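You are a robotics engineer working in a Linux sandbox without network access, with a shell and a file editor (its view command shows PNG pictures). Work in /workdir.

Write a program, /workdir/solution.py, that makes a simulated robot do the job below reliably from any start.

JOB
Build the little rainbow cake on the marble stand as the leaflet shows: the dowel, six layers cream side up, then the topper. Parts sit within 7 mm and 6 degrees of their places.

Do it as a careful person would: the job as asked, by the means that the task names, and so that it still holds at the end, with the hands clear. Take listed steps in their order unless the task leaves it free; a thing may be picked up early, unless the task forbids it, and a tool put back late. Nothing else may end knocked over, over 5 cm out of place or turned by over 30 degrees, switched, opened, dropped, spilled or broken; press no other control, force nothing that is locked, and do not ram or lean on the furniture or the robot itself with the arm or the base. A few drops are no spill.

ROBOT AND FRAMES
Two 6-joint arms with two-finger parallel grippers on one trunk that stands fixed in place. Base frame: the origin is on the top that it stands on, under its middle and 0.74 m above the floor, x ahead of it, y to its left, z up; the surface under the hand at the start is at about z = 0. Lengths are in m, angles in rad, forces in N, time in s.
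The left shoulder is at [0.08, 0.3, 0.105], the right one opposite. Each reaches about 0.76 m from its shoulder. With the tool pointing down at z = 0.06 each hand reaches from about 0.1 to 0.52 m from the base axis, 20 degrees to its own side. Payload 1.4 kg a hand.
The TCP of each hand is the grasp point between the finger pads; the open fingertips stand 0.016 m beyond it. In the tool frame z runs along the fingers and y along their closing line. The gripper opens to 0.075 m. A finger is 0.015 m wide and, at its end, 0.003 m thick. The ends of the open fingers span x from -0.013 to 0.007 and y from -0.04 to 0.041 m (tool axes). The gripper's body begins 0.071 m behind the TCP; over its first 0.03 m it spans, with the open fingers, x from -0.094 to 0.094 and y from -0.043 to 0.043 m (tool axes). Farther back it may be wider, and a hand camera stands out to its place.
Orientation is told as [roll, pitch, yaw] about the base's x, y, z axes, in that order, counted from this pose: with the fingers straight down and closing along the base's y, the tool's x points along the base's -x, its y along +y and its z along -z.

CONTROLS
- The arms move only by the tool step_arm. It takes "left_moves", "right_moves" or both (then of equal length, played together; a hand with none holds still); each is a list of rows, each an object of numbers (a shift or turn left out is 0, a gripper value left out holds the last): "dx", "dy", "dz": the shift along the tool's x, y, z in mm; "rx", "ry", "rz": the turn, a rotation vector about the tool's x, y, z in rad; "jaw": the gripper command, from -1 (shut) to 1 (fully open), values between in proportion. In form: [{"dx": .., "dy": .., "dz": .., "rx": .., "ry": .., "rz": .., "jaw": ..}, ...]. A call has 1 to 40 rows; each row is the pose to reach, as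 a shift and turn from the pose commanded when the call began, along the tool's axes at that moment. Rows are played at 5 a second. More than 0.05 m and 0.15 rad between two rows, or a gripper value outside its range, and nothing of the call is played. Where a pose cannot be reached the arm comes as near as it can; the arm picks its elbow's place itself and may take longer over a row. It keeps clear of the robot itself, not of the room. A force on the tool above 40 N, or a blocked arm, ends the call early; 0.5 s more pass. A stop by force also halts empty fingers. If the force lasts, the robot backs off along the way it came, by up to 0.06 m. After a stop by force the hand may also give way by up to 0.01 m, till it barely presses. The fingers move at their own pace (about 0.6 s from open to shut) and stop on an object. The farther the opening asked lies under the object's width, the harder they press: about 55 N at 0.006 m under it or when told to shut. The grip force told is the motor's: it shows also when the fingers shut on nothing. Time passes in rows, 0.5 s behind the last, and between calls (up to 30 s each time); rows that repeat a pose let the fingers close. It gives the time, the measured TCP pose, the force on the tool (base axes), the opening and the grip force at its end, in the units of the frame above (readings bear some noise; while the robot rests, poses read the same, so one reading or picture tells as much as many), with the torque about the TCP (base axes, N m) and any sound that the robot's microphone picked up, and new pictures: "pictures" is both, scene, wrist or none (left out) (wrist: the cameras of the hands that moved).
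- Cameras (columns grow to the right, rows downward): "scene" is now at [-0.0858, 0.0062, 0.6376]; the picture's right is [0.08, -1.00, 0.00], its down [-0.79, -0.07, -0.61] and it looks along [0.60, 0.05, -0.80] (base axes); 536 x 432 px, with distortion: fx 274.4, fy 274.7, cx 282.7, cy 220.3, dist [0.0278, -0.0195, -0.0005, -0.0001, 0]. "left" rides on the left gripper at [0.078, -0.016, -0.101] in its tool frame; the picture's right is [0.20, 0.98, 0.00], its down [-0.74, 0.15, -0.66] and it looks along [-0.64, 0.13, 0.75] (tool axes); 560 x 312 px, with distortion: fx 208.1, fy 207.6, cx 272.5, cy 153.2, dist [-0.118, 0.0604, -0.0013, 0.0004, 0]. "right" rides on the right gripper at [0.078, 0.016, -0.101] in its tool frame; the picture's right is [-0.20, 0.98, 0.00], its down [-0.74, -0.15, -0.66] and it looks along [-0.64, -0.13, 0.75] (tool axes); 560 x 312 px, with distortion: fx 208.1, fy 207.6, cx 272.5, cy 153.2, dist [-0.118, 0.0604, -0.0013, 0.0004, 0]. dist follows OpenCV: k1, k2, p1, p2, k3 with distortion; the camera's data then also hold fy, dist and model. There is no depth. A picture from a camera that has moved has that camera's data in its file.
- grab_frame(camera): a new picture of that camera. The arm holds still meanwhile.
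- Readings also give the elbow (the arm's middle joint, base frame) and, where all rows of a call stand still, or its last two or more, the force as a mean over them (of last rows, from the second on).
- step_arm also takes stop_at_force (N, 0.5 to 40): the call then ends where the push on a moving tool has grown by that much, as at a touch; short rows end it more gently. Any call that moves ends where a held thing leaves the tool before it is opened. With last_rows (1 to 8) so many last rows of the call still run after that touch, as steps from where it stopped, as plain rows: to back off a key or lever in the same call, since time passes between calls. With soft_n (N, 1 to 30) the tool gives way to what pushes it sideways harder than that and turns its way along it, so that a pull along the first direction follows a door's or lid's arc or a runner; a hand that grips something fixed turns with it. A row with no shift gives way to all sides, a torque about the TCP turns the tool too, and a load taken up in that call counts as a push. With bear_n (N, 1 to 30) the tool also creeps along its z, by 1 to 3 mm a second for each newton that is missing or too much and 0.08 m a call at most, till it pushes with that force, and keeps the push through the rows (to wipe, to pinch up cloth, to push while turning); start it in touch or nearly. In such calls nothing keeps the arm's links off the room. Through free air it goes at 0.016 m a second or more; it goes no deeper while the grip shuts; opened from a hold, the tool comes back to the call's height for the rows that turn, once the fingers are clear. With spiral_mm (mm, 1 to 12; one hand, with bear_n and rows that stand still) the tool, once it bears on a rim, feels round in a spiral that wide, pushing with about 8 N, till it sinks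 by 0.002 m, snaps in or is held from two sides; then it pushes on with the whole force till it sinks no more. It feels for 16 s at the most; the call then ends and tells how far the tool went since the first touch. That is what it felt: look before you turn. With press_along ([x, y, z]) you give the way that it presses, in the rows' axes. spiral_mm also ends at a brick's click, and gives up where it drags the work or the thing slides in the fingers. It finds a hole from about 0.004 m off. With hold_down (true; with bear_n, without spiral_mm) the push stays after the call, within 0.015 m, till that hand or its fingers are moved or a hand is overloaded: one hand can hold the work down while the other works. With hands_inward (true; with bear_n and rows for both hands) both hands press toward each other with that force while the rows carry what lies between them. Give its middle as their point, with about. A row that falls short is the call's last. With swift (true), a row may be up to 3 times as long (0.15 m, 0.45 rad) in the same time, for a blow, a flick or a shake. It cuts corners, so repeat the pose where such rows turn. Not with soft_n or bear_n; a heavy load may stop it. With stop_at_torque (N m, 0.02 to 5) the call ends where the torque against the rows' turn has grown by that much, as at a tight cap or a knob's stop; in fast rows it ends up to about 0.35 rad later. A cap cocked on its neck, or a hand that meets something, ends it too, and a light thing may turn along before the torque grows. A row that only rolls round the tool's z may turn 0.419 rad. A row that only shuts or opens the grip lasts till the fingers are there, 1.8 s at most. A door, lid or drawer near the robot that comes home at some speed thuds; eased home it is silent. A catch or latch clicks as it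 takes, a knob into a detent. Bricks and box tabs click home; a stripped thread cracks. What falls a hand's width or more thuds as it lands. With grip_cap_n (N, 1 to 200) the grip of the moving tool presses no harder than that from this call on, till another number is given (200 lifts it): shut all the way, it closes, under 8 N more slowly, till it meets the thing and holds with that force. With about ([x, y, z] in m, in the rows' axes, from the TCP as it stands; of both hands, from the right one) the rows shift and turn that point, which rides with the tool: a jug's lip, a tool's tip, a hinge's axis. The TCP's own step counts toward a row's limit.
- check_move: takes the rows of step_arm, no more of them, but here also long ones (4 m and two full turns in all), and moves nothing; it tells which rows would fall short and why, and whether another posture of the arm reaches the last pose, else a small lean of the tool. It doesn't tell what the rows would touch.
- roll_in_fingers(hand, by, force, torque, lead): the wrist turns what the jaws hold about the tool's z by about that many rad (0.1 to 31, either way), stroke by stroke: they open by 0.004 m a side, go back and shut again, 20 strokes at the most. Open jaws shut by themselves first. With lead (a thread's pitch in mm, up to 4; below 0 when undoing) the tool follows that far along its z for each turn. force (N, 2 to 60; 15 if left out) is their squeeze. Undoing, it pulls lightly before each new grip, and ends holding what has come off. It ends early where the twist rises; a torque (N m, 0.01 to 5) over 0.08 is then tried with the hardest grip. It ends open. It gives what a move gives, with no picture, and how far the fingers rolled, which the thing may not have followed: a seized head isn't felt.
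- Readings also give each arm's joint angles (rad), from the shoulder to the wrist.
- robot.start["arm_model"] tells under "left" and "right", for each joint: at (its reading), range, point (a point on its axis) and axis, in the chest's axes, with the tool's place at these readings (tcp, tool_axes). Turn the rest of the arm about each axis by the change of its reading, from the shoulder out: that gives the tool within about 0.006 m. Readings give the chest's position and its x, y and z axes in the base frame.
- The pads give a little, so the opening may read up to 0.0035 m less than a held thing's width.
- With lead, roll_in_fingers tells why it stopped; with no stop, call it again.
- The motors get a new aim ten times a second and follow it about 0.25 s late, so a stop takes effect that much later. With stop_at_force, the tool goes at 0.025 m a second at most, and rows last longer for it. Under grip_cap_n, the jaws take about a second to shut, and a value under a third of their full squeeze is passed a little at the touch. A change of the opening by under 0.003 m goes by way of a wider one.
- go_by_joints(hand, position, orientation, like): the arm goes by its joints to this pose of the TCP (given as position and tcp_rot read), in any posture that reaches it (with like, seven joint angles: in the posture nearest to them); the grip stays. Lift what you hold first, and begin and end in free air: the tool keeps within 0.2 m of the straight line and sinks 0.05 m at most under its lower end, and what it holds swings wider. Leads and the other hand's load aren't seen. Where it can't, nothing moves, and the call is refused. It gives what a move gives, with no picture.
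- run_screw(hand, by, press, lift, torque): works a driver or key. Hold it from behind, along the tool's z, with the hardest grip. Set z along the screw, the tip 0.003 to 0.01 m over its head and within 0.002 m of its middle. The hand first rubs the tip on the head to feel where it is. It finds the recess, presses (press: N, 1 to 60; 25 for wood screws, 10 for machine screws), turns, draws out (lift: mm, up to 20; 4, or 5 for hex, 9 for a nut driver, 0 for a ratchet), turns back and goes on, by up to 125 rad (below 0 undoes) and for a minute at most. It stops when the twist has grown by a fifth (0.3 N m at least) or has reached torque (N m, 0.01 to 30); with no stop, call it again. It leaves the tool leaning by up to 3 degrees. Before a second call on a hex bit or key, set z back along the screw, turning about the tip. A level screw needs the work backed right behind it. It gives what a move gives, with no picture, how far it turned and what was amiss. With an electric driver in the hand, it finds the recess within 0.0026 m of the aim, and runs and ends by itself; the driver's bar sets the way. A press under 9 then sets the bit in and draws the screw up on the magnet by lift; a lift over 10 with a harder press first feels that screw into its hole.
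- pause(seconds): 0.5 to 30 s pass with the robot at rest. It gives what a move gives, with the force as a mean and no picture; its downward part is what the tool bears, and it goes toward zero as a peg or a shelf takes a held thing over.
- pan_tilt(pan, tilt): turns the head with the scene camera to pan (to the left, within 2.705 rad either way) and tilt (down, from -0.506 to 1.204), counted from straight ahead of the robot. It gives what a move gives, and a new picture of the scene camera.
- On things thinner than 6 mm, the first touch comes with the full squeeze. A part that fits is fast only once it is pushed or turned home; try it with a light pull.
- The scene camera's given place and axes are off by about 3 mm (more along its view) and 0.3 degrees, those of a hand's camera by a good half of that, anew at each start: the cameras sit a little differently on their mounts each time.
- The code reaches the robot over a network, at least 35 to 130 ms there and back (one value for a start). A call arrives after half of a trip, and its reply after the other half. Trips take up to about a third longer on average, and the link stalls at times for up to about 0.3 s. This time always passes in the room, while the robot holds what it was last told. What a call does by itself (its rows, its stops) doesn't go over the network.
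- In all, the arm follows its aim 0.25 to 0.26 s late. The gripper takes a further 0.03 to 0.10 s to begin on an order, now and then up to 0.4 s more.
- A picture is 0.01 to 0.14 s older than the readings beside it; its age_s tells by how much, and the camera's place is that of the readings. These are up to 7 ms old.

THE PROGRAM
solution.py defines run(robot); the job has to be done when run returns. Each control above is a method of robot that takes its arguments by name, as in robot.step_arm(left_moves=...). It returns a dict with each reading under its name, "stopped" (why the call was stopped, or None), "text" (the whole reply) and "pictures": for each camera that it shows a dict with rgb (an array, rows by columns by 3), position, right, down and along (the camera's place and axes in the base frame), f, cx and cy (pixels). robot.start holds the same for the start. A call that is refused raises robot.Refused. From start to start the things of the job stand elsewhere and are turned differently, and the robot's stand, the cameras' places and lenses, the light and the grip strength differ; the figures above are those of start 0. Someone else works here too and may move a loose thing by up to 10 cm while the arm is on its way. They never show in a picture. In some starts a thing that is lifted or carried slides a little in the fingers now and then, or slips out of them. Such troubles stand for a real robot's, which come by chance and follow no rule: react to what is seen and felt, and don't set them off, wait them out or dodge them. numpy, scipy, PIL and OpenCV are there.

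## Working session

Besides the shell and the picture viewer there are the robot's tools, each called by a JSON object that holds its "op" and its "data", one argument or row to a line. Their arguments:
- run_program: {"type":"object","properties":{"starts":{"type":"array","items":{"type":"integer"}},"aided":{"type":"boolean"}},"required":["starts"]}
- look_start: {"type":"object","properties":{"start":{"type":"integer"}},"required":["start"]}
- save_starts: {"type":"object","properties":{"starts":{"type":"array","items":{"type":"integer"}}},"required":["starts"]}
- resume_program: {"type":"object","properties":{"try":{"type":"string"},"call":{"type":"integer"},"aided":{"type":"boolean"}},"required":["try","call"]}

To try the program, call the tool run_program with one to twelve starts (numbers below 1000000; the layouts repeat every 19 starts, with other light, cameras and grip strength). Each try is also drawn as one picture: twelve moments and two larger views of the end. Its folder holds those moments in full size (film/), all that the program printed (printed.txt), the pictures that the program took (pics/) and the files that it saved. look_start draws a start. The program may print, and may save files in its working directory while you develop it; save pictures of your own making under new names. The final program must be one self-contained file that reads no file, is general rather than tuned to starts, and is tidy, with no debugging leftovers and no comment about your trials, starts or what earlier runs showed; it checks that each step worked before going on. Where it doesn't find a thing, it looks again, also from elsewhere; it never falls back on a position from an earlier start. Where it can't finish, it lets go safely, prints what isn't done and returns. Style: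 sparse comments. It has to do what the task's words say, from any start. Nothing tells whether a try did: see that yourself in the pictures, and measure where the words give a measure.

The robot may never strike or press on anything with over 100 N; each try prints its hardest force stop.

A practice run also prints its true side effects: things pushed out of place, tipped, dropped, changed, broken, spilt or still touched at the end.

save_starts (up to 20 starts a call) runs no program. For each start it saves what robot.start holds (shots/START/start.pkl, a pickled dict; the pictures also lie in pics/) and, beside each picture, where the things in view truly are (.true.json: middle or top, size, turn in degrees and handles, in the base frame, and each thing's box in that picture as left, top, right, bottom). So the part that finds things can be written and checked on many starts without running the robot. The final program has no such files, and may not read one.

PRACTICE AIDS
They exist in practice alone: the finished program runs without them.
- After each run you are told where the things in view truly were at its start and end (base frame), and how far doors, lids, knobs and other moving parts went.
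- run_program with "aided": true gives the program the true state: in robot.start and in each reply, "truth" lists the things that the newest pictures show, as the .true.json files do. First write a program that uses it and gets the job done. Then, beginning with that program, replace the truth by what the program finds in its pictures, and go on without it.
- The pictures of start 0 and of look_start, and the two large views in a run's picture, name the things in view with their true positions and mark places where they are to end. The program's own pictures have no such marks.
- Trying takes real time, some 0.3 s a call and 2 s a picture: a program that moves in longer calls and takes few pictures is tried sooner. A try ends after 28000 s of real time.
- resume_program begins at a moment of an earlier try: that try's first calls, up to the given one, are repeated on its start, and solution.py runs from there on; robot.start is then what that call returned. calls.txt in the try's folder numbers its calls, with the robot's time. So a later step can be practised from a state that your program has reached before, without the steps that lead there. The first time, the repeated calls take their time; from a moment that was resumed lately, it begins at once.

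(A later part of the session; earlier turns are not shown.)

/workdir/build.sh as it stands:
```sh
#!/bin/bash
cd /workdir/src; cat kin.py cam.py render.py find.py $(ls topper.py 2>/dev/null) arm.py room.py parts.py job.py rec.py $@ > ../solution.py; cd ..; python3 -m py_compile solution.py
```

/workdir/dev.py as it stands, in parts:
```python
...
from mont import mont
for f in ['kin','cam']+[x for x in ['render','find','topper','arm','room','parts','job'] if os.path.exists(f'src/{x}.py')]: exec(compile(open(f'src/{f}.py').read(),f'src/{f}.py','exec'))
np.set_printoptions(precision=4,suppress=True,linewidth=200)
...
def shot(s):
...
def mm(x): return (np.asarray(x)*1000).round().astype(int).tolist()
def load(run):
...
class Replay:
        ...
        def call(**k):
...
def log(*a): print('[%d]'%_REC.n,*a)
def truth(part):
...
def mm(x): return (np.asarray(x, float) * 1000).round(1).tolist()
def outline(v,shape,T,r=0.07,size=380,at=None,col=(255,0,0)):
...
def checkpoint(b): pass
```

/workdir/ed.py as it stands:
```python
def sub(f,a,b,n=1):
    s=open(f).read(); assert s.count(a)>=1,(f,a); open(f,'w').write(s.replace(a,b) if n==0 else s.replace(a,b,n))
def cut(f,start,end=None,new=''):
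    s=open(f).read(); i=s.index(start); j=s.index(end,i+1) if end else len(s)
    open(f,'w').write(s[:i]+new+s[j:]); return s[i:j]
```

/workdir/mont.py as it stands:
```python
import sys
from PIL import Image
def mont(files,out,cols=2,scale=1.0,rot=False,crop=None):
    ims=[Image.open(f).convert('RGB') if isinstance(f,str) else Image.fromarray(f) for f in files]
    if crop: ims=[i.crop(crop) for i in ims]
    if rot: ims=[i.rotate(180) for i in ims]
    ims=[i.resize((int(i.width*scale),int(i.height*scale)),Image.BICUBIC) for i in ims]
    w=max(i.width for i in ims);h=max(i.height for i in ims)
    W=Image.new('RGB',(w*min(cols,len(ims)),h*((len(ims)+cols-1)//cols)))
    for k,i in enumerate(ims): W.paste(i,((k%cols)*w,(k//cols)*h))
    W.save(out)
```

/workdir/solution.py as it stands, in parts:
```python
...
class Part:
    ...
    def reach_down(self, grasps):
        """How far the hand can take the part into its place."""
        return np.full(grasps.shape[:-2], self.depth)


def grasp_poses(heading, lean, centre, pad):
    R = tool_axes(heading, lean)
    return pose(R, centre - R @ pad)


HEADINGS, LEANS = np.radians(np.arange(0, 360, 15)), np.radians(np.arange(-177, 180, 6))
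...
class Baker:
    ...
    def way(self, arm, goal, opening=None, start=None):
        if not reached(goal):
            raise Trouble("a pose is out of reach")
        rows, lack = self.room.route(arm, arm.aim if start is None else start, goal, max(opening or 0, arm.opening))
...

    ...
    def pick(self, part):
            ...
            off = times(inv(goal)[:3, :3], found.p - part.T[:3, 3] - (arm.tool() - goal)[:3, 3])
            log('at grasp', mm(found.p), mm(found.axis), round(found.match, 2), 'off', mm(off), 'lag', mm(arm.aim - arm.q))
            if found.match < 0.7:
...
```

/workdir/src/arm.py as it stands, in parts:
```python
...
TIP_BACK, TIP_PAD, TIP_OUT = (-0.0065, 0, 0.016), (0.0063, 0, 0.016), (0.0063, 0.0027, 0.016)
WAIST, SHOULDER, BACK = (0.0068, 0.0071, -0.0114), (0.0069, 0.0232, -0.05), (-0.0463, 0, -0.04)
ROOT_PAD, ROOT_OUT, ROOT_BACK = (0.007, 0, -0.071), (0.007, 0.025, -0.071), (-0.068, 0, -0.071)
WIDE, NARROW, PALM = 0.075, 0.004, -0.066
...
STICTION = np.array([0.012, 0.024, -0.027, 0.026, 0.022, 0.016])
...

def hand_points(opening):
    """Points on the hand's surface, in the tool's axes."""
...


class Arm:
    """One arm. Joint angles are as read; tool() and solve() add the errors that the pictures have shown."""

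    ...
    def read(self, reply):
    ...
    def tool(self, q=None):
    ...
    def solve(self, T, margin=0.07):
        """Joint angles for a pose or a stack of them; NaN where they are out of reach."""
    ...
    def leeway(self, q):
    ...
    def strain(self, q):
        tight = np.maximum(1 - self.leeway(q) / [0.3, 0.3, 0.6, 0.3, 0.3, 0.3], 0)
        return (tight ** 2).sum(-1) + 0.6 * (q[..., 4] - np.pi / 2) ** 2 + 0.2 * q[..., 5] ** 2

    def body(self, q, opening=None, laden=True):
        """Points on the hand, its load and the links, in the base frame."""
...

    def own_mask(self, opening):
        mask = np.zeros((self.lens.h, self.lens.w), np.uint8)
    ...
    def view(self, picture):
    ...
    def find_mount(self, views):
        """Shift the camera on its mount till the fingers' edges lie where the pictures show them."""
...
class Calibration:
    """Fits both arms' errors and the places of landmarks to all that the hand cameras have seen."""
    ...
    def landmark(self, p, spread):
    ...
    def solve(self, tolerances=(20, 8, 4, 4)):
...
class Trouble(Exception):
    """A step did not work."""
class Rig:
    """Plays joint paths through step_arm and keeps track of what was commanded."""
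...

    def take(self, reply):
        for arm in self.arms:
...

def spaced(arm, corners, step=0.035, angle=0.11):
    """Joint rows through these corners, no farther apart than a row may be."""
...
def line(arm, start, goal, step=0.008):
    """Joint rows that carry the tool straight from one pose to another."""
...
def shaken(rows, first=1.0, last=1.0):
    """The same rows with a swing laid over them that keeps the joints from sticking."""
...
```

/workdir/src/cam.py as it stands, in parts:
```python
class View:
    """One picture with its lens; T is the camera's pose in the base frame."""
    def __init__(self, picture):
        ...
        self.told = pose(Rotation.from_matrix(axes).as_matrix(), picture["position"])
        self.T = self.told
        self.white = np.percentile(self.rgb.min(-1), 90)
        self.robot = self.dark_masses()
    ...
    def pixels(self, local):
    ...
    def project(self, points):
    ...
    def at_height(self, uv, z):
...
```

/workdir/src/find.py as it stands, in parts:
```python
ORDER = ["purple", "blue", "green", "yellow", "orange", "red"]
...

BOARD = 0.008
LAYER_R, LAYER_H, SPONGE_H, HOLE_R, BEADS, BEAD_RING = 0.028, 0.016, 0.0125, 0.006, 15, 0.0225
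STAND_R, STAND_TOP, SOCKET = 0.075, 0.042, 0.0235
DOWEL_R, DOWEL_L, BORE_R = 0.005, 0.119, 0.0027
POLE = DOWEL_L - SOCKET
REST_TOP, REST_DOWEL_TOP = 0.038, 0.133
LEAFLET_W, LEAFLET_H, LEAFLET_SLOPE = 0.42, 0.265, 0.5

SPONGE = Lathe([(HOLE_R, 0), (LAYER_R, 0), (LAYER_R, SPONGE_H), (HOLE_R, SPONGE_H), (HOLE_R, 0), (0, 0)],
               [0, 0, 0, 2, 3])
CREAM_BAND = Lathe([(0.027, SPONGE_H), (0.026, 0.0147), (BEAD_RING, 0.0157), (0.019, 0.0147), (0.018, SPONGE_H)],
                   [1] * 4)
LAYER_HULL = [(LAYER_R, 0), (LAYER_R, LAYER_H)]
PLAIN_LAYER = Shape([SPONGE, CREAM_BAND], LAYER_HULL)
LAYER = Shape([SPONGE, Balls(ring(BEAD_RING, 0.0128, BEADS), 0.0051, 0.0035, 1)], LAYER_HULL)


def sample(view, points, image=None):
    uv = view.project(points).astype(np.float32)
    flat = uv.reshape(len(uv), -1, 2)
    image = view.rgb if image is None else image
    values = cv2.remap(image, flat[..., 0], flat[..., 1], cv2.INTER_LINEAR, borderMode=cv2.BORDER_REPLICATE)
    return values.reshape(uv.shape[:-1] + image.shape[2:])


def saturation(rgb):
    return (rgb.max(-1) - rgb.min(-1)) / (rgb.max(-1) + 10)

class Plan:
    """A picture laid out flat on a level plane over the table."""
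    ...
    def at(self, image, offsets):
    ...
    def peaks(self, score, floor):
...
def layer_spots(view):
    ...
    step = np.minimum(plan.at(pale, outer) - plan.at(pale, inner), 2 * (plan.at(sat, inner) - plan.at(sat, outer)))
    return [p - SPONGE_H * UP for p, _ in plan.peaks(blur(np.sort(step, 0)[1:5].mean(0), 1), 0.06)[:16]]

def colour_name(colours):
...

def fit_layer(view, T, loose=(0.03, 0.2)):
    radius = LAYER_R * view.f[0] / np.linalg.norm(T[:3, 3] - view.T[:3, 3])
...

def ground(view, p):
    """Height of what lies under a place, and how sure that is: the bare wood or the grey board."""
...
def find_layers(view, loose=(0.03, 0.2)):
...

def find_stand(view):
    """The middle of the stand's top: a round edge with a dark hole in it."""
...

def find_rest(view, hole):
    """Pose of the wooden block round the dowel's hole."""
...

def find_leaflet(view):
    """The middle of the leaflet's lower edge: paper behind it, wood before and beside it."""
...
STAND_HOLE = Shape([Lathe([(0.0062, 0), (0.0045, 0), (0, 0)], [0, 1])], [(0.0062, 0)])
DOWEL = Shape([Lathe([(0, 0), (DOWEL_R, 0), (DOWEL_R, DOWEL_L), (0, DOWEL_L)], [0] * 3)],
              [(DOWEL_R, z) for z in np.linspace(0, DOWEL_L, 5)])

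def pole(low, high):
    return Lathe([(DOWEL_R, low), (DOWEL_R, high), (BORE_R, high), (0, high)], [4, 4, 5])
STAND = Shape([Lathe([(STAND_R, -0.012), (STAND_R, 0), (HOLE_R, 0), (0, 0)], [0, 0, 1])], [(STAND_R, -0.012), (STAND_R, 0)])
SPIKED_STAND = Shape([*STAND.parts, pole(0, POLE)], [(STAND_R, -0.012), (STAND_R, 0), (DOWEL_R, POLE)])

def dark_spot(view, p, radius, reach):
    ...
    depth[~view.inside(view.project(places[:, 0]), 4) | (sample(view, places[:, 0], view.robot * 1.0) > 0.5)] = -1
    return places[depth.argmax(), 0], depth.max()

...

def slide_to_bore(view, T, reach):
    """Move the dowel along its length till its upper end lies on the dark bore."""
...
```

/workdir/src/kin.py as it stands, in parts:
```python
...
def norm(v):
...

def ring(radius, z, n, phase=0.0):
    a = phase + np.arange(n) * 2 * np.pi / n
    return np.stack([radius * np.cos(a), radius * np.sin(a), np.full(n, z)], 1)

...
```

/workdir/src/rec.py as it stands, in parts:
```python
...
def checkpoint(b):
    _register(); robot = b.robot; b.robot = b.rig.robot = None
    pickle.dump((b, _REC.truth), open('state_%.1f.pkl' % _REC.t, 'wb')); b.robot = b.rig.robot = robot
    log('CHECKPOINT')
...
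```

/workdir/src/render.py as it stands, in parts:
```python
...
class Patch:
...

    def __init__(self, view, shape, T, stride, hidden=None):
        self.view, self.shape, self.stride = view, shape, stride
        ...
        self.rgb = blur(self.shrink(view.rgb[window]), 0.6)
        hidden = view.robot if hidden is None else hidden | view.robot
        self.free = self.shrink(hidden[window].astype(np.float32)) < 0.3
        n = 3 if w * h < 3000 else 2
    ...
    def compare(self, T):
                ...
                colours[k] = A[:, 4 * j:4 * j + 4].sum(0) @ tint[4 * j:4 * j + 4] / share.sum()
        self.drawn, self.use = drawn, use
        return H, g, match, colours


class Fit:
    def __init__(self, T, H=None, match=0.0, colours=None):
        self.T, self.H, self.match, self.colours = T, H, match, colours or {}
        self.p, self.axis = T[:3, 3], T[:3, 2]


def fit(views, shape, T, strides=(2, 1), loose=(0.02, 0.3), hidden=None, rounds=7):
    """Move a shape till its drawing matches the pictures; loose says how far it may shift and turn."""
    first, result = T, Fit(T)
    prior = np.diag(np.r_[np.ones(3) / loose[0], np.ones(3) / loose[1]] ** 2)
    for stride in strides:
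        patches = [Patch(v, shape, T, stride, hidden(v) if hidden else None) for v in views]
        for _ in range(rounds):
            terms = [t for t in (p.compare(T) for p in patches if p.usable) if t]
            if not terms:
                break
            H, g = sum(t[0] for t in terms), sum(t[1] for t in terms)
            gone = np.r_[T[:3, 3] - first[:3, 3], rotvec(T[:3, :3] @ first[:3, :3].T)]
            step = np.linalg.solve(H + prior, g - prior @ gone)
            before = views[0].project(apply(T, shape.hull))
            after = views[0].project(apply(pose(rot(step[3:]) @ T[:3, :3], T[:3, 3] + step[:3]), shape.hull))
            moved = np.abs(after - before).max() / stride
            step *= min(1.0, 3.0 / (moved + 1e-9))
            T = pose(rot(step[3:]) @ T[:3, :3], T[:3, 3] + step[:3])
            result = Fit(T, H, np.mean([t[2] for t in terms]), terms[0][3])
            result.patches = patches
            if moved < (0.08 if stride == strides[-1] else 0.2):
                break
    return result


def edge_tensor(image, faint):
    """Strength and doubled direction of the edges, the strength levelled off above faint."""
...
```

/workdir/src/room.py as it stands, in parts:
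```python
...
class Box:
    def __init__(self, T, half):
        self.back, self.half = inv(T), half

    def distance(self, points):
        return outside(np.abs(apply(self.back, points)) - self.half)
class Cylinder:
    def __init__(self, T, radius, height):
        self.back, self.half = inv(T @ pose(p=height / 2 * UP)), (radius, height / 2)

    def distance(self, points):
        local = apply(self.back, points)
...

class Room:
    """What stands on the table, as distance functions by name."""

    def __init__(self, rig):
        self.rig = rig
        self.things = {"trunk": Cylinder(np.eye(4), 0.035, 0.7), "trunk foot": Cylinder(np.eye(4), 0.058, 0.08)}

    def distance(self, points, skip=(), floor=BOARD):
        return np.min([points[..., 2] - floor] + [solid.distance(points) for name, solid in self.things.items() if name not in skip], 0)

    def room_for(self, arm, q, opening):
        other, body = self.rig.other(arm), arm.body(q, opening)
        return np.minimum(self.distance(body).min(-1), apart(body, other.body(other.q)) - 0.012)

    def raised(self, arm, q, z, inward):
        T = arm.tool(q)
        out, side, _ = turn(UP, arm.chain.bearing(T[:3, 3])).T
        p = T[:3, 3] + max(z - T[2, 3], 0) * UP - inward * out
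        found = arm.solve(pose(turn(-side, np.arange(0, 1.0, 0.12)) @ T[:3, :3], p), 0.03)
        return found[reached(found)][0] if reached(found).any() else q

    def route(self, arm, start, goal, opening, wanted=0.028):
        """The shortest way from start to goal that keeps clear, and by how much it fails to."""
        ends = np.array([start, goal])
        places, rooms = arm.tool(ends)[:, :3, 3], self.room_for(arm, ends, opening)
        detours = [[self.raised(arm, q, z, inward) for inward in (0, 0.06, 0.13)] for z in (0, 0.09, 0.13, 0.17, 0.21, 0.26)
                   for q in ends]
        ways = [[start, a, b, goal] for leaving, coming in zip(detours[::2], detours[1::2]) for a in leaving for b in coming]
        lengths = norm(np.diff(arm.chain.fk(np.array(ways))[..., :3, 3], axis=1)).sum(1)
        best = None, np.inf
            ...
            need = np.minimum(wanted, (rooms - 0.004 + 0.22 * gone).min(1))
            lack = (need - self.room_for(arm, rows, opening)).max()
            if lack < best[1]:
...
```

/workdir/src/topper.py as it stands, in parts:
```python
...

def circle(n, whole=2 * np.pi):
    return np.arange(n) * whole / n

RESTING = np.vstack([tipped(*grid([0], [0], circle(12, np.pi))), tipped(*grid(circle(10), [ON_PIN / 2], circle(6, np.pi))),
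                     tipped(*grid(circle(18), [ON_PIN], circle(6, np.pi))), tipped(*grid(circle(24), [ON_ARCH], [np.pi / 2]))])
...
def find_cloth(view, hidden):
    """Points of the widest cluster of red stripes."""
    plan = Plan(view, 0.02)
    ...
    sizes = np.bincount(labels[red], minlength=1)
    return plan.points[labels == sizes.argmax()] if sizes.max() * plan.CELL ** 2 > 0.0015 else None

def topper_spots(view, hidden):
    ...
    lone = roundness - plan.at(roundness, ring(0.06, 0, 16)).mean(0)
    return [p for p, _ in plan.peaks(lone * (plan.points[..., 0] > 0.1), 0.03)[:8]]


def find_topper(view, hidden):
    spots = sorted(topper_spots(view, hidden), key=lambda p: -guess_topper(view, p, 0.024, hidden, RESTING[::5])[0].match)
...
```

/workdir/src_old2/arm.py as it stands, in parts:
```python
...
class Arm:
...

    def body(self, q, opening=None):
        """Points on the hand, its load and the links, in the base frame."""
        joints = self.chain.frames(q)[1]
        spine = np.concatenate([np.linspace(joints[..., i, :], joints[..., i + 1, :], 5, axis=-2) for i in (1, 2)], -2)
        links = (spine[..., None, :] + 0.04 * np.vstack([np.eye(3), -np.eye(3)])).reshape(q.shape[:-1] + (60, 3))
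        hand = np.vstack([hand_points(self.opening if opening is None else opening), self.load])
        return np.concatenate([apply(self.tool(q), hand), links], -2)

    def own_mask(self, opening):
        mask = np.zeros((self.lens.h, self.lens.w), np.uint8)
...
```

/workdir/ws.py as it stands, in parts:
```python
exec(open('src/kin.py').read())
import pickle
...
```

```bash
cd /workdir && python3 - <<'E'
from ed import *
cut('src/find.py','SPONGE = Lathe','def sample(','''SPONGE = Lathe([(HOLE_R, 0), (LAYER_R, 0), (LAYER_R, SPONGE_H), (HOLE_R, SPONGE_H), (HOLE_R, 0), (0, 0)],
               [0, 0, 0, 2, 3])
CREAM_BAND = Lathe([(0.027, SPONGE_H), (0.026, 0.0147), (BEAD_RING, 0.0157), (0.019, 0.0147), (0.018, SPONGE_H)],
                   [1] * 4)
CREAM = Balls(ring(BEAD_RING, 0.0128, BEADS), 0.0051, 0.0035, 1)


def pole(height):
    return Lathe([(DOWEL_R, 0), (DOWEL_R, height), (BORE_R, height), (0, height)], [4, 4, 5])


def layer_shape(cream, spike=0.0):
    return Shape([SPONGE, cream] + [pole(spike)] * (spike > 0), [(LAYER_R, 0), (LAYER_R, LAYER_H), (DOWEL_R, spike)])


LAYER = layer_shape(CREAM_BAND)


''')
cut('src/find.py','def fit_layer','def ground(','''def fit_layer(view, T, loose, hidden=False, spike=0.0):
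    radius = LAYER_R * view.f[0] / norm(T[:3, 3] - view.T[:3, 3])
    found = fit(view, layer_shape(CREAM_BAND, spike), T, (3, 2) if radius > 30 else (2, 1) if radius > 18 else (1,), loose, hidden)
    if found.match > 0.4:
        beads = sample(view, apply(found.T, ring(0.0215, 0.015, 120))).min(-1)
        spin = turn(UP, -np.angle(np.fft.rfft(beads)[BEADS]) / BEADS)
        found = fit(view, layer_shape(CREAM, spike), found.T @ pose(spin), (1,), loose, hidden)
    found.name = colour_name(found.colours)
    return found


''')
cut('src/find.py','def pole(low','STAND = ')
sub('src/find.py','pole(0, POLE)','pole(POLE)')
cut('src/find.py','def slide_to_bore',None,'''def track_layer(view, name, T, reach, loose, hidden=False, spike=0.0):
    for guess in seek(view, layer_shape(CREAM_BAND, spike), T, reach, hidden):
        found = fit_layer(view, guess.T, loose, hidden, spike)
        if found.name == name and found.match > 0.62:
            return found


def find_mouth(view, count, near, reach, hidden=False):
    """What takes the next part once so many are in place: the stand's hole or the dowel's upper end."""
    if count == 0:
        for guess in seek(view, STAND, pose(p=near), reach, hidden):
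            found = fit(view, STAND_HOLE, pose(p=dark_spot(view, guess.p, HOLE_R, 0.02)), (1,), ([0.003, 0.003, 1e-4], 1e-3), hidden)
            if found.match > 0.6:
                return found
        return None
    spike = POLE - max(count - 2, 0) * LAYER_H
    T = pose(p=near - spike * UP)
    if count == 1:
        guesses = seek(view, SPIKED_STAND, T, reach, hidden)
        below = guesses and fit(view, SPIKED_STAND, guesses[0].T, (2, 1), (0.006, 0.004), hidden, 4)
    else:
        below = track_layer(view, ORDER[count - 2], T, reach, (0.006, 0.006), hidden, spike)
    if not below:
        return None
    top = below.T @ pose(p=spike * UP)
    if count > len(ORDER):
        return fit(view, BORE, top, (1,), ([0.001, 0.001, 0.0003], 1e-3), hidden)
    bare, down = POLE - (count - 1) * LAYER_H, pose(p=-DOWEL_L * UP)
    found = trace_dowel(view, top @ down, DOWEL_L - bare, 0.002, 0.03, hidden)
    log('   below', round(below.match, 2), 'trace', round(found.match, 2), mm((found.T @ inv(down) - top)[:3, 3]))
    return Fit(found.T @ inv(down), match=below.match) if count > 1 or found.match > 0.1 else None
''')
sub('src/find.py','return places[depth.argmax(), 0], depth.max()','return places[depth.argmax(), 0]')
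sub('src/find.py','DOWEL = Shape(','BORE = Shape([Lathe([(DOWEL_R, -0.003), (DOWEL_R, 0), (BORE_R, 0), (0, 0)], [0, 0, 1])], [(DOWEL_R, -0.003), (DOWEL_R, 0)])\nDOWEL = Shape(')
cut('src/render.py','class Fit:','def edge_tensor','''class Fit:
    def __init__(self, T, match=0.0, colours=None):
        self.T, self.match, self.colours = T, match, colours or {}
        self.p, self.axis = T[:3, 3], T[:3, 2]


def fit(view, shape, T, strides, loose, hidden=False, rounds=7):
    """Move a shape till its drawing matches the picture; loose says how far it may shift and turn."""
    first, result = T, Fit(T)
    prior = np.diag(np.r_[np.ones(3) / loose[0], np.ones(3) / loose[1]] ** 2)
    for stride in strides:
        patch = Patch(view, shape, T, stride, hidden)
        for _ in range(rounds):
            terms = patch.usable and patch.compare(T)
            if not terms:
                break
            H, g, match, colours = terms
            gone = np.r_[T[:3, 3] - first[:3, 3], rotvec(T[:3, :3] @ first[:3, :3].T)]
            step = np.linalg.solve(H + prior, g - prior @ gone)
            after = apply(pose(rot(step[3:]) @ T[:3, :3], T[:3, 3] + step[:3]), shape.hull)
            moved = np.abs(view.project(after) - view.project(apply(T, shape.hull))).max() / stride
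            step *= min(1.0, 3.0 / (moved + 1e-9))
            T = pose(rot(step[3:]) @ T[:3, :3], T[:3, 3] + step[:3])
            result = Fit(T, match, colours)
            if moved < (0.08 if stride == strides[-1] else 0.2):
                break
    return result


''')
sub('src/render.py','''        hidden = view.robot if hidden is None else hidden | view.robot
        self.free = self.shrink(hidden[window].astype(np.float32)) < 0.3''','''        self.free = self.shrink((view.robot | hidden)[window].astype(np.float32)) < 0.3''')
sub('src/render.py','stride, hidden=None):','stride, hidden):')
sub('src/render.py','        self.drawn, self.use = drawn, use\n','')
E
cat > t22.py <<'E'
from t20 import *
names=['dowel']+ORDER
ims=[]
for n,k in [(21,0),(24,0),(27,0),(43,1),(46,1),(49,1),(68,2),(71,2),(74,2),(77,2),(95,3),(111,4),(114,4),(117,4),(134,5),(137,5),(153,6),(156,6),(159,6)]:
    tr={t['name']:t for t in R[n][2]['truth']}; t0=time.time()
    if k==0: hp=np.array(tr['cake dowel']['centre'])-.0595*UP; mp=np.array([.395,-.053,.042])
    else: hp=np.array(tr[names[k]+' sponge layer']['centre'])-.008*UP; mp=np.array(tr['cake dowel']['centre'])+.0595*UP
    rows,vals,info=[],[],[]
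    for m_ in (n,n+1):
        v=getview(m_); d=rng.normal(0,.005,3)+[0,.005,0]
        held=trace_dowel(v,pose(p=hp+d),0,.02,.1) if k==0 else track_layer(v,names[k],pose(p=hp+d),.025,(.01,.1))
        if not held: print(m_,'no held'); break
        mo=find_mouth(v,k,mp+d,.03,masked(v,apply(held.T,(DOWEL if k==0 else LAYER).hull)))
        if not mo: print(m_,'no mouth'); break
        ray,to=unit(mo.p-v.T[:3,3]),held.p-v.T[:3,3]
        for ax in (across(ray),np.cross(across(ray),ray)): rows.append(ax); vals.append(ax@to)
        info.append((mm(held.p-mo.p-(hp-mp)),round(float(held.match),2),round(float(mo.match),2)))
    else:
        rows,vals=np.array(rows),np.array(vals); i=[0,2,3]
        off=np.linalg.solve(rows[i],vals[i])
        print(n,k,'true',mm(hp-mp),'err',mm(off-(hp-mp)),'resid',mm(vals[1]-rows[1]@off),info,round(time.time()-t0,1))
E
python3 t22.py | grep -v below
```

```text
21 0 true [4.0, 5.0, 17.5] err [0.6, -0.1, 4.0] resid 2.1 [([4.2, 1.9, 2.5], 0.31, 0.86), ([0.8, -0.3, 3.9], 0.45, 0.96)] 0.2
24 0 true [2.0, 1.0, 9.5] err [1.2, -0.2, 1.4] resid 4.8 [([7.4, 3.4, 0.8], 0.22, 0.87), ([0.1, 1.5, 2.0], 0.47, 0.95)] 0.2
27 0 true [1.0, 1.0, 8.5] err [0.0, 1.5, 0.5] resid -10.3 [([-8.9, -3.5, -3.9], 0.21, 0.93), ([-0.2, 1.8, 0.6], 0.46, 0.96)] 0.2
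43 1 true [0.0, 1.0, 3.5] err [0.3, -0.9, 2.0] resid 0.0 [([-0.2, -0.5, 2.4], 0.8, 0.47), ([0.0, -1.2, 2.2], 0.85, 0.52)] 0.6
46 1 true [-1.0, 1.0, -2.5] err [0.5, -0.4, -0.5] resid 1.5 [([-1.1, 0.9, 2.1], 0.79, 0.51), ([7.6, 7.7, -4.8], 0.86, 0.37)] 0.7
49 1 true [0.0, 1.0, 1.5] err [0.5, -0.6, 0.7] resid 0.3 [([0.1, -0.2, 1.3], 0.79, 0.51), ([0.8, -0.2, 0.5], 0.85, 0.53)] 0.6
68 2 true [-3.0, -2.0, 11.5] err [0.2, 1.0, 1.1] resid 0.7 [([-0.7, 0.5, 2.5], 0.73, 0.83), ([5.0, -6.7, -2.5], 0.88, 0.9)] 0.6
71 2 true [0.0, 0.0, 7.5] err [-0.2, 0.9, -0.7] resid 2.0 [([-1.9, -0.0, 2.7], 0.71, 0.84), ([5.7, -8.7, -5.1], 0.91, 0.91)] 0.6
74 2 true [1.0, -2.0, 7.5] err [-0.2, 0.1, -0.2] resid 2.0 [([-0.3, 0.0, 2.3], 0.72, 0.84), ([4.7, -7.7, -3.7], 0.9, 0.91)] 0.7
77 2 true [-1.0, -2.0, 6.5] err [0.7, 1.0, 0.2] resid 1.0 [([-0.7, 0.1, 2.3], 0.71, 0.83), ([4.4, -5.1, -2.6], 0.92, 0.91)] 0.7
95 3 true [1.0, 1.0, 9.5] err [-0.9, -0.2, 1.7] resid -0.3 [([0.6, -1.4, 0.1], 0.82, 0.85), ([1.4, 2.5, 0.3], 0.9, 0.79)] 0.6
111 4 true [2.0, 0.0, 18.5] err [-0.6, -1.3, -0.4] resid 2.3 [([0.6, -0.5, 1.4], 0.75, 0.82), ([5.3, -7.2, -2.5], 0.91, 0.88)] 0.6
114 4 true [0.0, 0.0, 4.5] err [-1.0, -0.5, -0.9] resid 2.0 [([-0.0, 0.1, 0.7], 0.73, 0.77), ([6.2, -7.7, -3.4], 0.88, 0.88)] 0.6
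117 4 true [1.0, 0.0, 9.5] err [-0.8, 0.0, -0.5] resid 1.9 [([0.5, 0.8, 0.8], 0.75, 0.79), ([5.6, -6.3, -2.7], 0.89, 0.88)] 0.6
134 5 true [-1.0, -2.0, 20.5] err [0.7, 0.4, 1.1] resid 0.1 [([1.2, 0.7, 0.9], 0.77, 0.78), ([1.5, -1.5, 0.3], 0.92, 0.84)] 0.6
137 5 true [-1.0, -2.0, 6.5] err [-0.3, 0.6, 0.3] resid -0.3 [([2.9, 2.5, -1.5], 0.76, 0.74), ([1.8, -4.9, -2.0], 0.9, 0.83)] 0.6
153 6 true [-1.0, 1.0, 12.5] err [0.2, -0.0, -0.2] resid -1.3 [([2.8, -2.1, -3.5], 0.81, 0.75), ([-1.1, -1.5, 0.3], 0.82, 0.78)] 0.6
156 6 true [-10.0, 6.0, 15.5] err [-0.6, 0.7, -0.3] resid -0.5 [([3.1, -2.2, -3.2], 0.82, 0.8), ([0.4, 1.7, -0.6], 0.86, 0.8)] 0.6
159 6 true [-8.0, 6.0, 14.5] err [-1.7, 0.5, 0.3] resid -0.4 [([2.0, -2.4, -2.6], 0.82, 0.8), ([-0.7, 1.6, -0.1], 0.85, 0.79)] 0.6
```

```bash
cd /workdir && cat > t23.py <<'E'
from dev import *
END=Shape(DOWEL.parts,[(DOWEL_R,0),(DOWEL_R,0.004)])
ims=[]
for run in ['010_start4','010_start8','011_start4','011_start8','012_start8']:
    R=load(run); arms={s:Arm(s,R[0][2]) for s in ('left','right')}; cnt=0
    for n,(name,k,r) in enumerate(R):
        if 'left_opening' in r:
            for a in arms.values(): a.read(r)
        if name=='grab_frame':
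            tr={t['name']:t for t in r['truth']}; d=tr.get('cake dowel')
            if not d or d['centre'][2]<.1 or cnt>=6: continue
            cnt+=1
            a=arms[k['camera']]; v=a.view(r['pictures'][k['camera']]); st=np.array(tr['marble cake stand']['centre']); st[2]=.042
            mo=find_mouth(v,0,st,.05)
            if not mo: print(run,n,'no mouth'); continue
            hp=np.array(d['centre'])-.0595*UP+mo.p-st
            f=trace_dowel(v,pose(p=hp),0,.006,.15)
            hs=np.arange(-.02,.012,.001); sc=[]
            for h in hs:
                T=f.T@pose(p=h*UP); P=Patch(v,END,T,1,False); t=P.usable and P.compare(T); sc.append(t[2] if t else 0)
            sc=np.array(sc); far=np.abs(hs-hs[sc.argmax()])>.003
            print(run,n,'holder' if a.opening>.007 else 'watch',mm(hp-mo.p),round(f.match,2),'end',mm(hs[sc.argmax()]),sc.max().round(2),sc[far].max().round(2))
            ims.append(outline(v,END,f.T@pose(p=hs[sc.argmax()]*UP),.035,200))
mont(ims,'v/a.png',8)
E
python3 t23.py
```

```text
010_start4 20 holder [95.0, -168.0, 23.5] -0.53 end -13.0 0.47 0.46
010_start4 23 holder [-1.0, -2.0, 15.5] 0.41 end 11.0 0.93 0.9
010_start4 24 holder [-1.0, -2.0, 15.5] 0.54 end 11.0 0.95 0.95
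010_start4 26 no mouth
010_start4 27 holder [-3.0, -2.0, 1.5] 0.51 end 11.0 0.9 0.86
010_start8 20 holder [59.0, -151.0, 25.5] 0.14 end 11.0 0.87 0.84
011_start4 21 holder [-5.0, 3.0, 18.5] 0.47 end 10.0 0.89 0.89
011_start4 22 watch [-5.0, 3.0, 18.5] 0.46 end 9.0 0.96 0.95
011_start4 24 holder [-0.0, 1.0, 5.5] 0.42 end 2.0 0.89 0.85
011_start4 25 watch [0.0, 1.0, 5.5] 0.46 end 11.0 0.95 0.94
011_start4 27 holder [0.0, 2.0, 7.5] 0.45 end 2.0 0.91 0.91
011_start4 28 watch [0.0, 2.0, 7.5] 0.45 end 11.0 0.97 0.95
011_start8 21 holder [1.0, 4.0, 14.5] 0.54 end 11.0 0.9 0.89
011_start8 22 watch [1.0, 4.0, 14.5] 0.35 end -1.0 0.92 0.9
011_start8 24 holder [-1.0, 0.0, 6.5] 0.5 end 9.0 0.89 0.85
011_start8 25 watch [-1.0, 0.0, 6.5] 0.34 end 7.0 0.92 0.89
012_start8 21 holder [4.0, 5.0, 17.5] 0.33 end -14.0 0.84 0.84
012_start8 22 watch [4.0, 5.0, 17.5] 0.5 end 9.0 0.96 0.95
012_start8 24 holder [2.0, 1.0, 9.5] 0.27 end 6.0 0.78 0.77
012_start8 25 watch [2.0, 1.0, 9.5] 0.52 end 5.0 0.96 0.95
012_start8 27 holder [1.0, 1.0, 8.5] 0.27 end 9.0 0.78 0.77
012_start8 28 watch [1.0, 1.0, 8.5] 0.5 end 0.0 0.96 0.96
```

View /workdir/v/a.png

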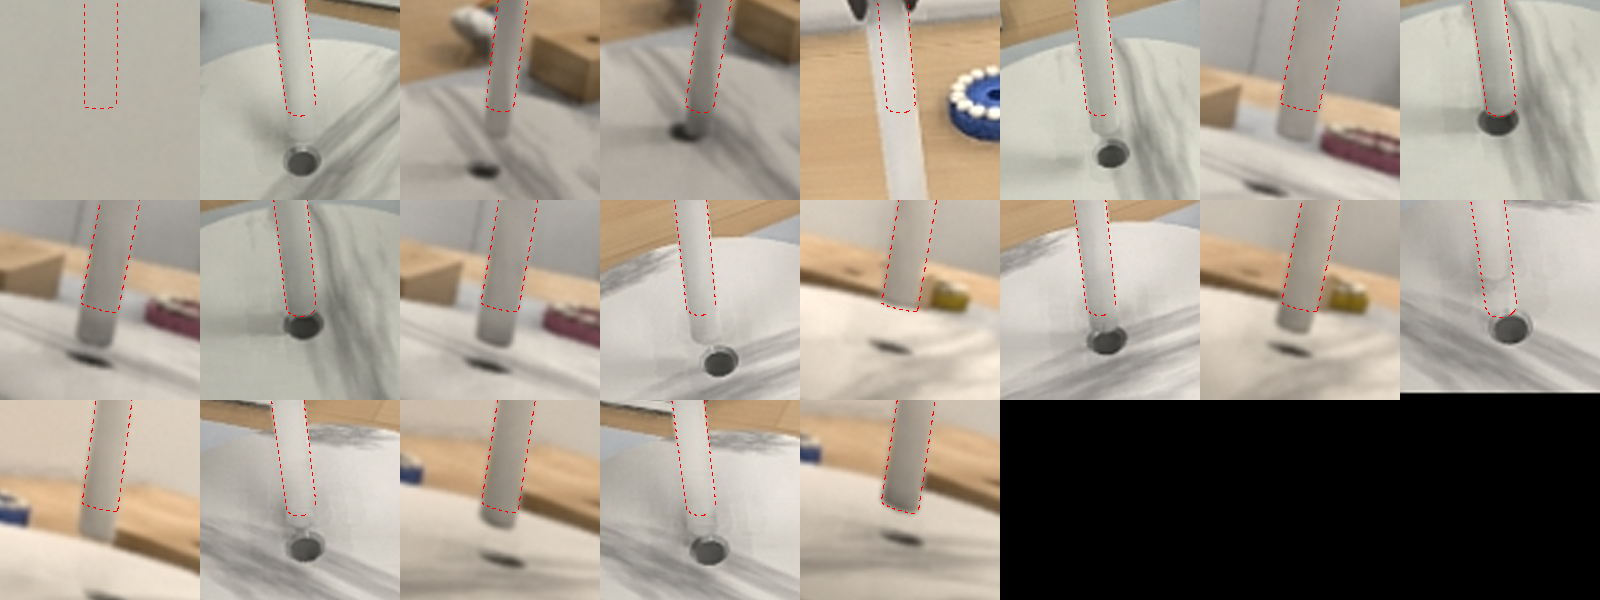

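```bash
cd /workdir && python3 - <<'E'
from ed import *
sub('src/find.py','def track_layer(','''def slide_to_end(view, T):
    """Move a hanging dowel along its length to the first edge across it."""
    near = unit((view.T[:3, 3] - T[:3, 3]) * [1, 1, 0]) * 0.8 * DOWEL_R
    shifts = along(T[:3, 2], np.arange(0.018, -0.022, -0.0005))
    points = (T[:3, 3] + near + shifts)[:, None] + along(np.cross(near, UP), np.linspace(-0.55, 0.55, 5))
    edge = norm(ndimage.gaussian_filter1d(np.log(sample(view, points) + 10).mean(1), 2, 0, 1))
    ends = (edge == ndimage.maximum_filter1d(edge, 11)) & (edge > max(0.012, 3 * np.percentile(edge, 25)))
    log('   end', [(mm(s[2]), round(e, 3)) for s, e in zip(shifts[ends], edge[ends])], np.percentile(edge, 25).round(4))
    return shifted(T, shifts[ends.argmax()]) if ends.any() else T


def track_layer(''')
s=open('t23.py').read()
i=s.index("            hs=np.arange"); j=s.index("mont(ims")
open('t23.py','w').write(s[:i]+"            if a.opening<.007 or n in (24,27) and run=='010_start4': slide_to_end(v,f.T)\n")
E
python3 t23.py | sed 's/np.float32//g'
```

```text
[0]    end [(-0.0, (0.039)), (-11.5, (0.181)), (-16.0, (0.214))] 0.0045
010_start4 26 no mouth
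[0]    end [(9.5, (0.026)), (-1.5, (0.18))] 0.0047
[0]    end [(-1.0, (0.083)), (-18.0, (0.132))] 0.004
[0]    end [(8.0, (0.033)), (-5.5, (0.269))] 0.0022
[0]    end [(5.5, (0.032)), (0.5, (0.135)), (-7.5, (0.256))] 0.0028
[0]    end [(-0.5, (0.118)), (-11.5, (0.189)), (-14.5, (0.169))] 0.0037
[0]    end [(7.0, (0.023)), (-0.0, (0.116)), (-4.0, (0.202)), (-7.0, (0.199)), (-19.5, (0.024))] 0.0055
[0]    end [(-0.5, (0.132)), (-15.0, (0.058))] 0.0062
[0]    end [(-0.0, (0.146)), (-7.5, (0.154)), (-19.0, (0.04))] 0.0044
[0]    end [(-0.0, (0.153)), (-6.0, (0.173)), (-17.5, (0.041))] 0.0074
```

```bash
cd /workdir && python3 - <<'E'
from ed import *
# ---- find.py
cut('src/find.py','    ends = (edge ==','def track_layer(','''    ends = np.flatnonzero((edge == ndimage.maximum_filter1d(edge, 7)) & (edge > max(0.014, 3 * np.percentile(edge, 25))))
    ends = ends[ends <= ends[:1].sum() + 17]
    return shifted(T, shifts[ends[edge[ends] > 0.4 * edge[ends].max()][0]]) if len(ends) else T


''')
cut('src/find.py','def ground(','def find_stand','''def find_layers(view, room, loose=(0.03, 0.2)):
    """The layers that lie cream side up, by name."""
    layers = {}
    for p in layer_spots(view):
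        found = fit_layer(view, pose(p=room.landing(view, p, SPONGE_H) - SPONGE_H * UP), loose)
        if found.name and found.match > max(0.75, layers[found.name].match if found.name in layers else 0):
            layers[found.name] = found
    return layers


''')
sub('src/find.py','return [p - SPONGE_H * UP for p, _ in','return [p for p, _ in')
cut('src/find.py','def find_rest','def find_leaflet','''def rectangle(x, y):
    corners = [(x, y, 0), (-x, y, 0), (-x, -y, 0), (x, -y, 0)]
    return np.vstack([np.linspace(corners[i - 1], corners[i], n)[1:-1] for i, n in enumerate((6, 12, 6, 12))])


def find_rest(view, hole):
    """Pose of the wooden block round the dowel's hole."""
    def contrast(T):
        inner, outer = (sample(view, apply(T, rectangle(*REST_HALF[:2] + grown))) for grown in (-0.005, 0.005))
        own = np.median(inner, 0)
        return np.mean(np.minimum(norm(outer - own), 30) - norm(inner - own))

    return max((pose(turn(UP, a), hole + d) @ pose(p=0.03 * AHEAD) for a in circle(90)
                for d in np.vstack([np.zeros(3), ring(0.005, 0, 4)])), key=contrast) @ pose(p=-REST_HALF[2] * UP)


def find_board(view):
    """Pose of the grey rectangle on the wood."""
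    plan, found = Plan(view, BOARD / 2), []
    wood = (woodiness(plan.rgb) - 0.5) * plan.seen
    for R in turn(UP, np.radians(np.arange(78, 103, 1.5))):
        inner, outer = (plan.at(wood, rectangle(*BOARD_HALF[:2] + grown) @ R.T).mean(0) for grown in (-0.006, 0.006))
        found += [Fit(pose(R, p), score) for p, score in plan.peaks(blur(outer - inner, 1), 0.3)[:1]]
    return best_of(found)


''')
sub('src/find.py','BOARD = 0.008\n','BOARD = 0.008\nBOARD_HALF, REST_HALF = np.array([0.37, 0.16, BOARD / 2]), np.array([0.06, 0.025, 0.019])\n')
c=cut('src/topper.py','def circle(','RESTING = ')
sub('src/kin.py','def ring(radius, z, n, phase=0.0):\n    a = phase + np.arange(n) * 2 * np.pi / n\n',c+'def ring(radius, z, n):\n    a = circle(n)\n')
sub('src/render.py','def fit(view','''def best_of(fits, least=-np.inf):
    return max((found for found in fits if found.match > least), key=lambda found: found.match, default=None)


def fit(view''')
cut('src/topper.py','def find_topper',None,'''def find_topper(view, room, hidden):
    spots = sorted(topper_spots(view, hidden), key=lambda p: -guess_topper(view, p, 0.024, hidden, RESTING[::5])[0].match)
    best = best_of([guess_topper(view, p, 0.024, hidden)[0] for p in spots[:2]], 90)
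    if best:
        log('topper guess', mm(best.p), round(best.match))
        middle = apply(best.T, TOPPER_MIDDLE)
        height = middle[2] - apply(best.T, TOPPER.hull)[:, 2].min()
        return Fit(shifted(best.T, room.landing(view, middle, height) - middle), best.match)
''')
# ---- arm.py
cut('src/arm.py','def hand_points','class Arm','''def hand_points():
    """Points on the shut hand's surface in the tool's axes, and how each moves as it opens."""
    edges = [(TIP_BACK, ROOT_BACK), (TIP_PAD, ROOT_PAD), (TIP_OUT, WAIST), (WAIST, SHOULDER), (SHOULDER, ROOT_OUT),
             ((-0.0065, 0.0027, 0.016), (-0.075, 0.022, -0.071)), (ROOT_OUT, (-0.075, 0.022, -0.071))]
    finger = np.vstack([np.linspace(a, b, 1 + int(norm(np.subtract(a, b)) / 0.016), False) for a, b in edges])
    body = grid(np.linspace(-0.094, 0.007, 5), np.linspace(-0.045, 0.045, 4), (-0.07, -0.1)).T
    wrist = np.vstack([ring(0.04, z, 8) - [0.044, 0, 0] for z in (-0.13, -0.165, -0.2)])
    camera = np.vstack([grid((0.07, 0.097), (-0.03, 0, 0.03), (-0.09, -0.125)).T, grid((0.03, 0.05), [0], [-0.105]).T])
    points = np.vstack([finger, finger * [1, -1, 1], body, wrist, camera])
    return points, along(LEFT, np.repeat([0.5, -0.5, 0], [len(finger), len(finger), len(points) - 2 * len(finger)]))


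HAND, HAND_OPENS = hand_points()


''')
cut('src/arm.py','    def body(','    def own_mask','''    def body(self, q, opening=None):
        """Points on the hand, the links and the load, in the base frame."""
        T, joints = self.tool(q), self.chain.frames(q)[1]
        spine = np.concatenate([np.linspace(joints[..., i, :], joints[..., i + 1, :], 5, axis=-2) for i in (1, 2)], -2)
        links = (spine[..., None, :] + 0.04 * np.vstack([np.eye(3), -np.eye(3)])).reshape(q.shape[:-1] + (60, 3))
        hand = HAND + np.multiply.outer(self.opening if opening is None else opening, HAND_OPENS)
        return np.concatenate([apply(T, hand), links, apply(T, self.load)], -2)

''')
sub('src/arm.py','''        return (tight ** 2).sum(-1) + 0.6 * (q[..., 4] - np.pi / 2) ** 2 + 0.2 * q[..., 5] ** 2''','''        strain = (tight ** 2).sum(-1) + 0.6 * (q[..., 4] - np.pi / 2) ** 2 + 0.2 * q[..., 5] ** 2
        return np.where(np.isnan(strain), np.inf, strain)''')
cut('src/arm.py','    def take(self','def spaced','''    def call(self, control, **arguments):
        try:
            reply = getattr(self.robot, control)(**arguments)
        except self.robot.Refused as refusal:
            raise Trouble(f"refused: {refusal}") from refusal
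        for arm in self.arms:
            arm.read(reply)
        return reply

    def anchor(self, arm, q):
        """Command an absolute pose, so that the rows that follow have a known origin."""
        arm.aim = np.clip(q, arm.chain.low + 0.01, arm.chain.high - 0.01)
        T = arm.chain.fk(arm.aim)
        angles = Rotation.from_matrix(T[:3, :3] @ TOOL_DOWN).as_euler("xyz")
        self.call("go_by_joints", hand=arm.side, position=T[:3, 3].tolist(), orientation=angles.tolist(),
                  like=np.insert(arm.aim, 2, 0).tolist())

    def play(self, paths, opening=None):
        """Follow a path for each arm; the fingers go to the opening over the last rows."""
        if any(np.isnan(path).any() for path in paths.values()):
            raise Trouble("a move is out of reach")
        count = max(len(path) for path in paths.values())
        for first in range(0, count, 40):
            moves, before, numbers = {}, [arm.aim for arm in paths], range(first, min(first + 40, count))
            for arm, path in paths.items():
                path = np.take(path, numbers, 0, mode="clip")
                steps, arm.aim = inv(arm.chain.fk(arm.aim)) @ arm.chain.fk(path), path[-1]
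                rows = np.c_[steps[:, :3, 3] * 1000, rotvec(steps[:, :3, :3])].tolist()
                for number, row in zip(numbers, rows):
                    row += [] if opening is None or number < count - 4 else [float(2 * opening / WIDE - 1)]
                moves[arm.side + "_moves"] = [dict(zip(("dx", "dy", "dz", "rx", "ry", "rz", "jaw"), row)) for row in rows]
            try:
                reply = self.call("step_arm", **moves)
            except Trouble:
                for arm, aim in zip(paths, before):
                    arm.aim = aim
                raise
            if reply["stopped"] or "out of reach" in reply["text"]:
                for arm in paths:
                    self.anchor(arm, arm.q)
                raise Trouble(reply["stopped"] or "a move fell short")

    def move(self, arm, *paths, opening=None):
        self.play({arm: np.vstack(paths)}, opening)

    def settle(self, arm, *paths):
        """Follow the paths, then let a dying swing leave the joints at their end despite friction."""
        rows = np.vstack(paths)
        aim = rows[-1] - arm.droop
        self.move(arm, rows[:-1], shaken([aim] * 18, 1.25, 0.45), aim)
        arm.droop += 0.4 * np.clip(np.nan_to_num(arm.solve(arm.tool(), -1) - rows[-1]), -0.006, 0.006)

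    def glide(self, arm, goal, step=0.008):
        self.move(arm, shaken(line(arm, arm.tool(), goal, step)))

    def grip(self, arm, opening):
        self.move(arm, [arm.aim] * 2, opening=opening)

    def look(self, arm):
        return arm.view(self.robot.grab_frame(camera=arm.side)["pictures"][arm.side])

    def overlook(self, pan):
        return View(self.call("pan_tilt", pan=pan, tilt=0.95)["pictures"]["scene"])


''')
# ---- room.py
cut('src/room.py','class Room','    def raised','''class Room:
    """The board, the stand and the other solids on the table, by name."""

    def __init__(self, rig):
        self.rig, self.board, self.stand = rig, None, None
        self.things = {"trunk": Cylinder(np.eye(4), 0.035, 0.7), "trunk foot": Cylinder(np.eye(4), 0.058, 0.08)}

    def height(self, points):
        return np.minimum(points[..., 2], self.board.distance(points))

    def distance(self, points, skip=()):
        return np.min([solid.distance(points) for name, solid in self.things.items() if name not in skip], 0)

    def off_board(self, p):
        return outside(np.abs(apply(self.board.back, p))[..., :2] - BOARD_HALF[:2])

    def landing(self, view, p, height):
        """Where the line of sight to p is that high over the stand, the board or the table."""
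        uv = view.project(p)
        p = view.at_height(uv, STAND_TOP + height)
        if self.stand is not None and norm((p - self.stand)[:2]) < STAND_R:
            return p
        outward = self.off_board(view.at_height(uv, BOARD + height))
        return view.at_height(uv, height + BOARD * np.clip(1 - outward / 0.035, 0, 1))

    def room_for(self, body, others):
        return np.minimum(np.minimum(self.distance(body), self.height(body)).min(-1), apart(body, others) - 0.013)

''')
sub('src/room.py','''        ends = np.array([start, goal])
        places, rooms = arm.tool(ends)[:, :3, 3], self.room_for(arm, ends, opening)''','''        ends, other = np.array([start, goal]), self.rig.other(arm)
        others = other.body(other.q)
        places, rooms = arm.tool(ends)[:, :3, 3], self.room_for(arm.body(ends, opening), others)''')
sub('src/room.py','self.room_for(arm, rows, opening)','self.room_for(arm.body(rows, opening), others)')
sub('src/room.py','''        self.back, self.half = inv(T), half
''','''        self.back, self.half = inv(T), half
        self.hull = apply(T, grid(*[(-1, 1)] * 3).T * half)
''')
sub('src/room.py','''(radius, height / 2)
''','''(radius, height / 2)
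        self.hull = apply(T, np.vstack([ring(radius, 0, 16), ring(radius, height, 16)]))
''')
E
cat > src/parts.py <<'E'


HEADINGS, LEANS = circle(24), np.radians(np.arange(-177, 180, 6))


def grasp_poses(heading, lean, level, pad):
    R = tool_axes(heading, lean)
    return pose(R, along(UP, level) - R @ pad)


class Part:
    """A part of the cake. Its origin is the end that goes first onto or into its place, and its z points up there.

    depth is how far it slides from the mouth of its place to its seat. grasps are tool poses in its own frame.
    """
    lift, back_off = 0.03, 0.055

    def __init__(self, name, number):
        self.name, self.number, self.T = name, number, None

    def solid(self):
        return Cylinder(self.T, self.radius, self.height)

    def backed(self, tools, share=1.0):
        return tools @ pose(p=-share * self.back_off * UP)

    def reach_down(self, grasps):
        """How much of the depth the hand can follow."""
        return np.full(grasps.shape[:-2], self.depth)


class Layer(Part):
    shape, radius, height, middle = LAYER, LAYER_R, LAYER_H, LAYER_H / 2 * UP
    resting = tipped(*grid([0], [np.pi / 2], circle(12)))
    heading, lean = grid(HEADINGS, LEANS)
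    level = 0.0075 + 0.0035 * np.sign(np.cos(lean))
    grasps = grasp_poses(heading, lean, level, [0, 0, 0.0097])
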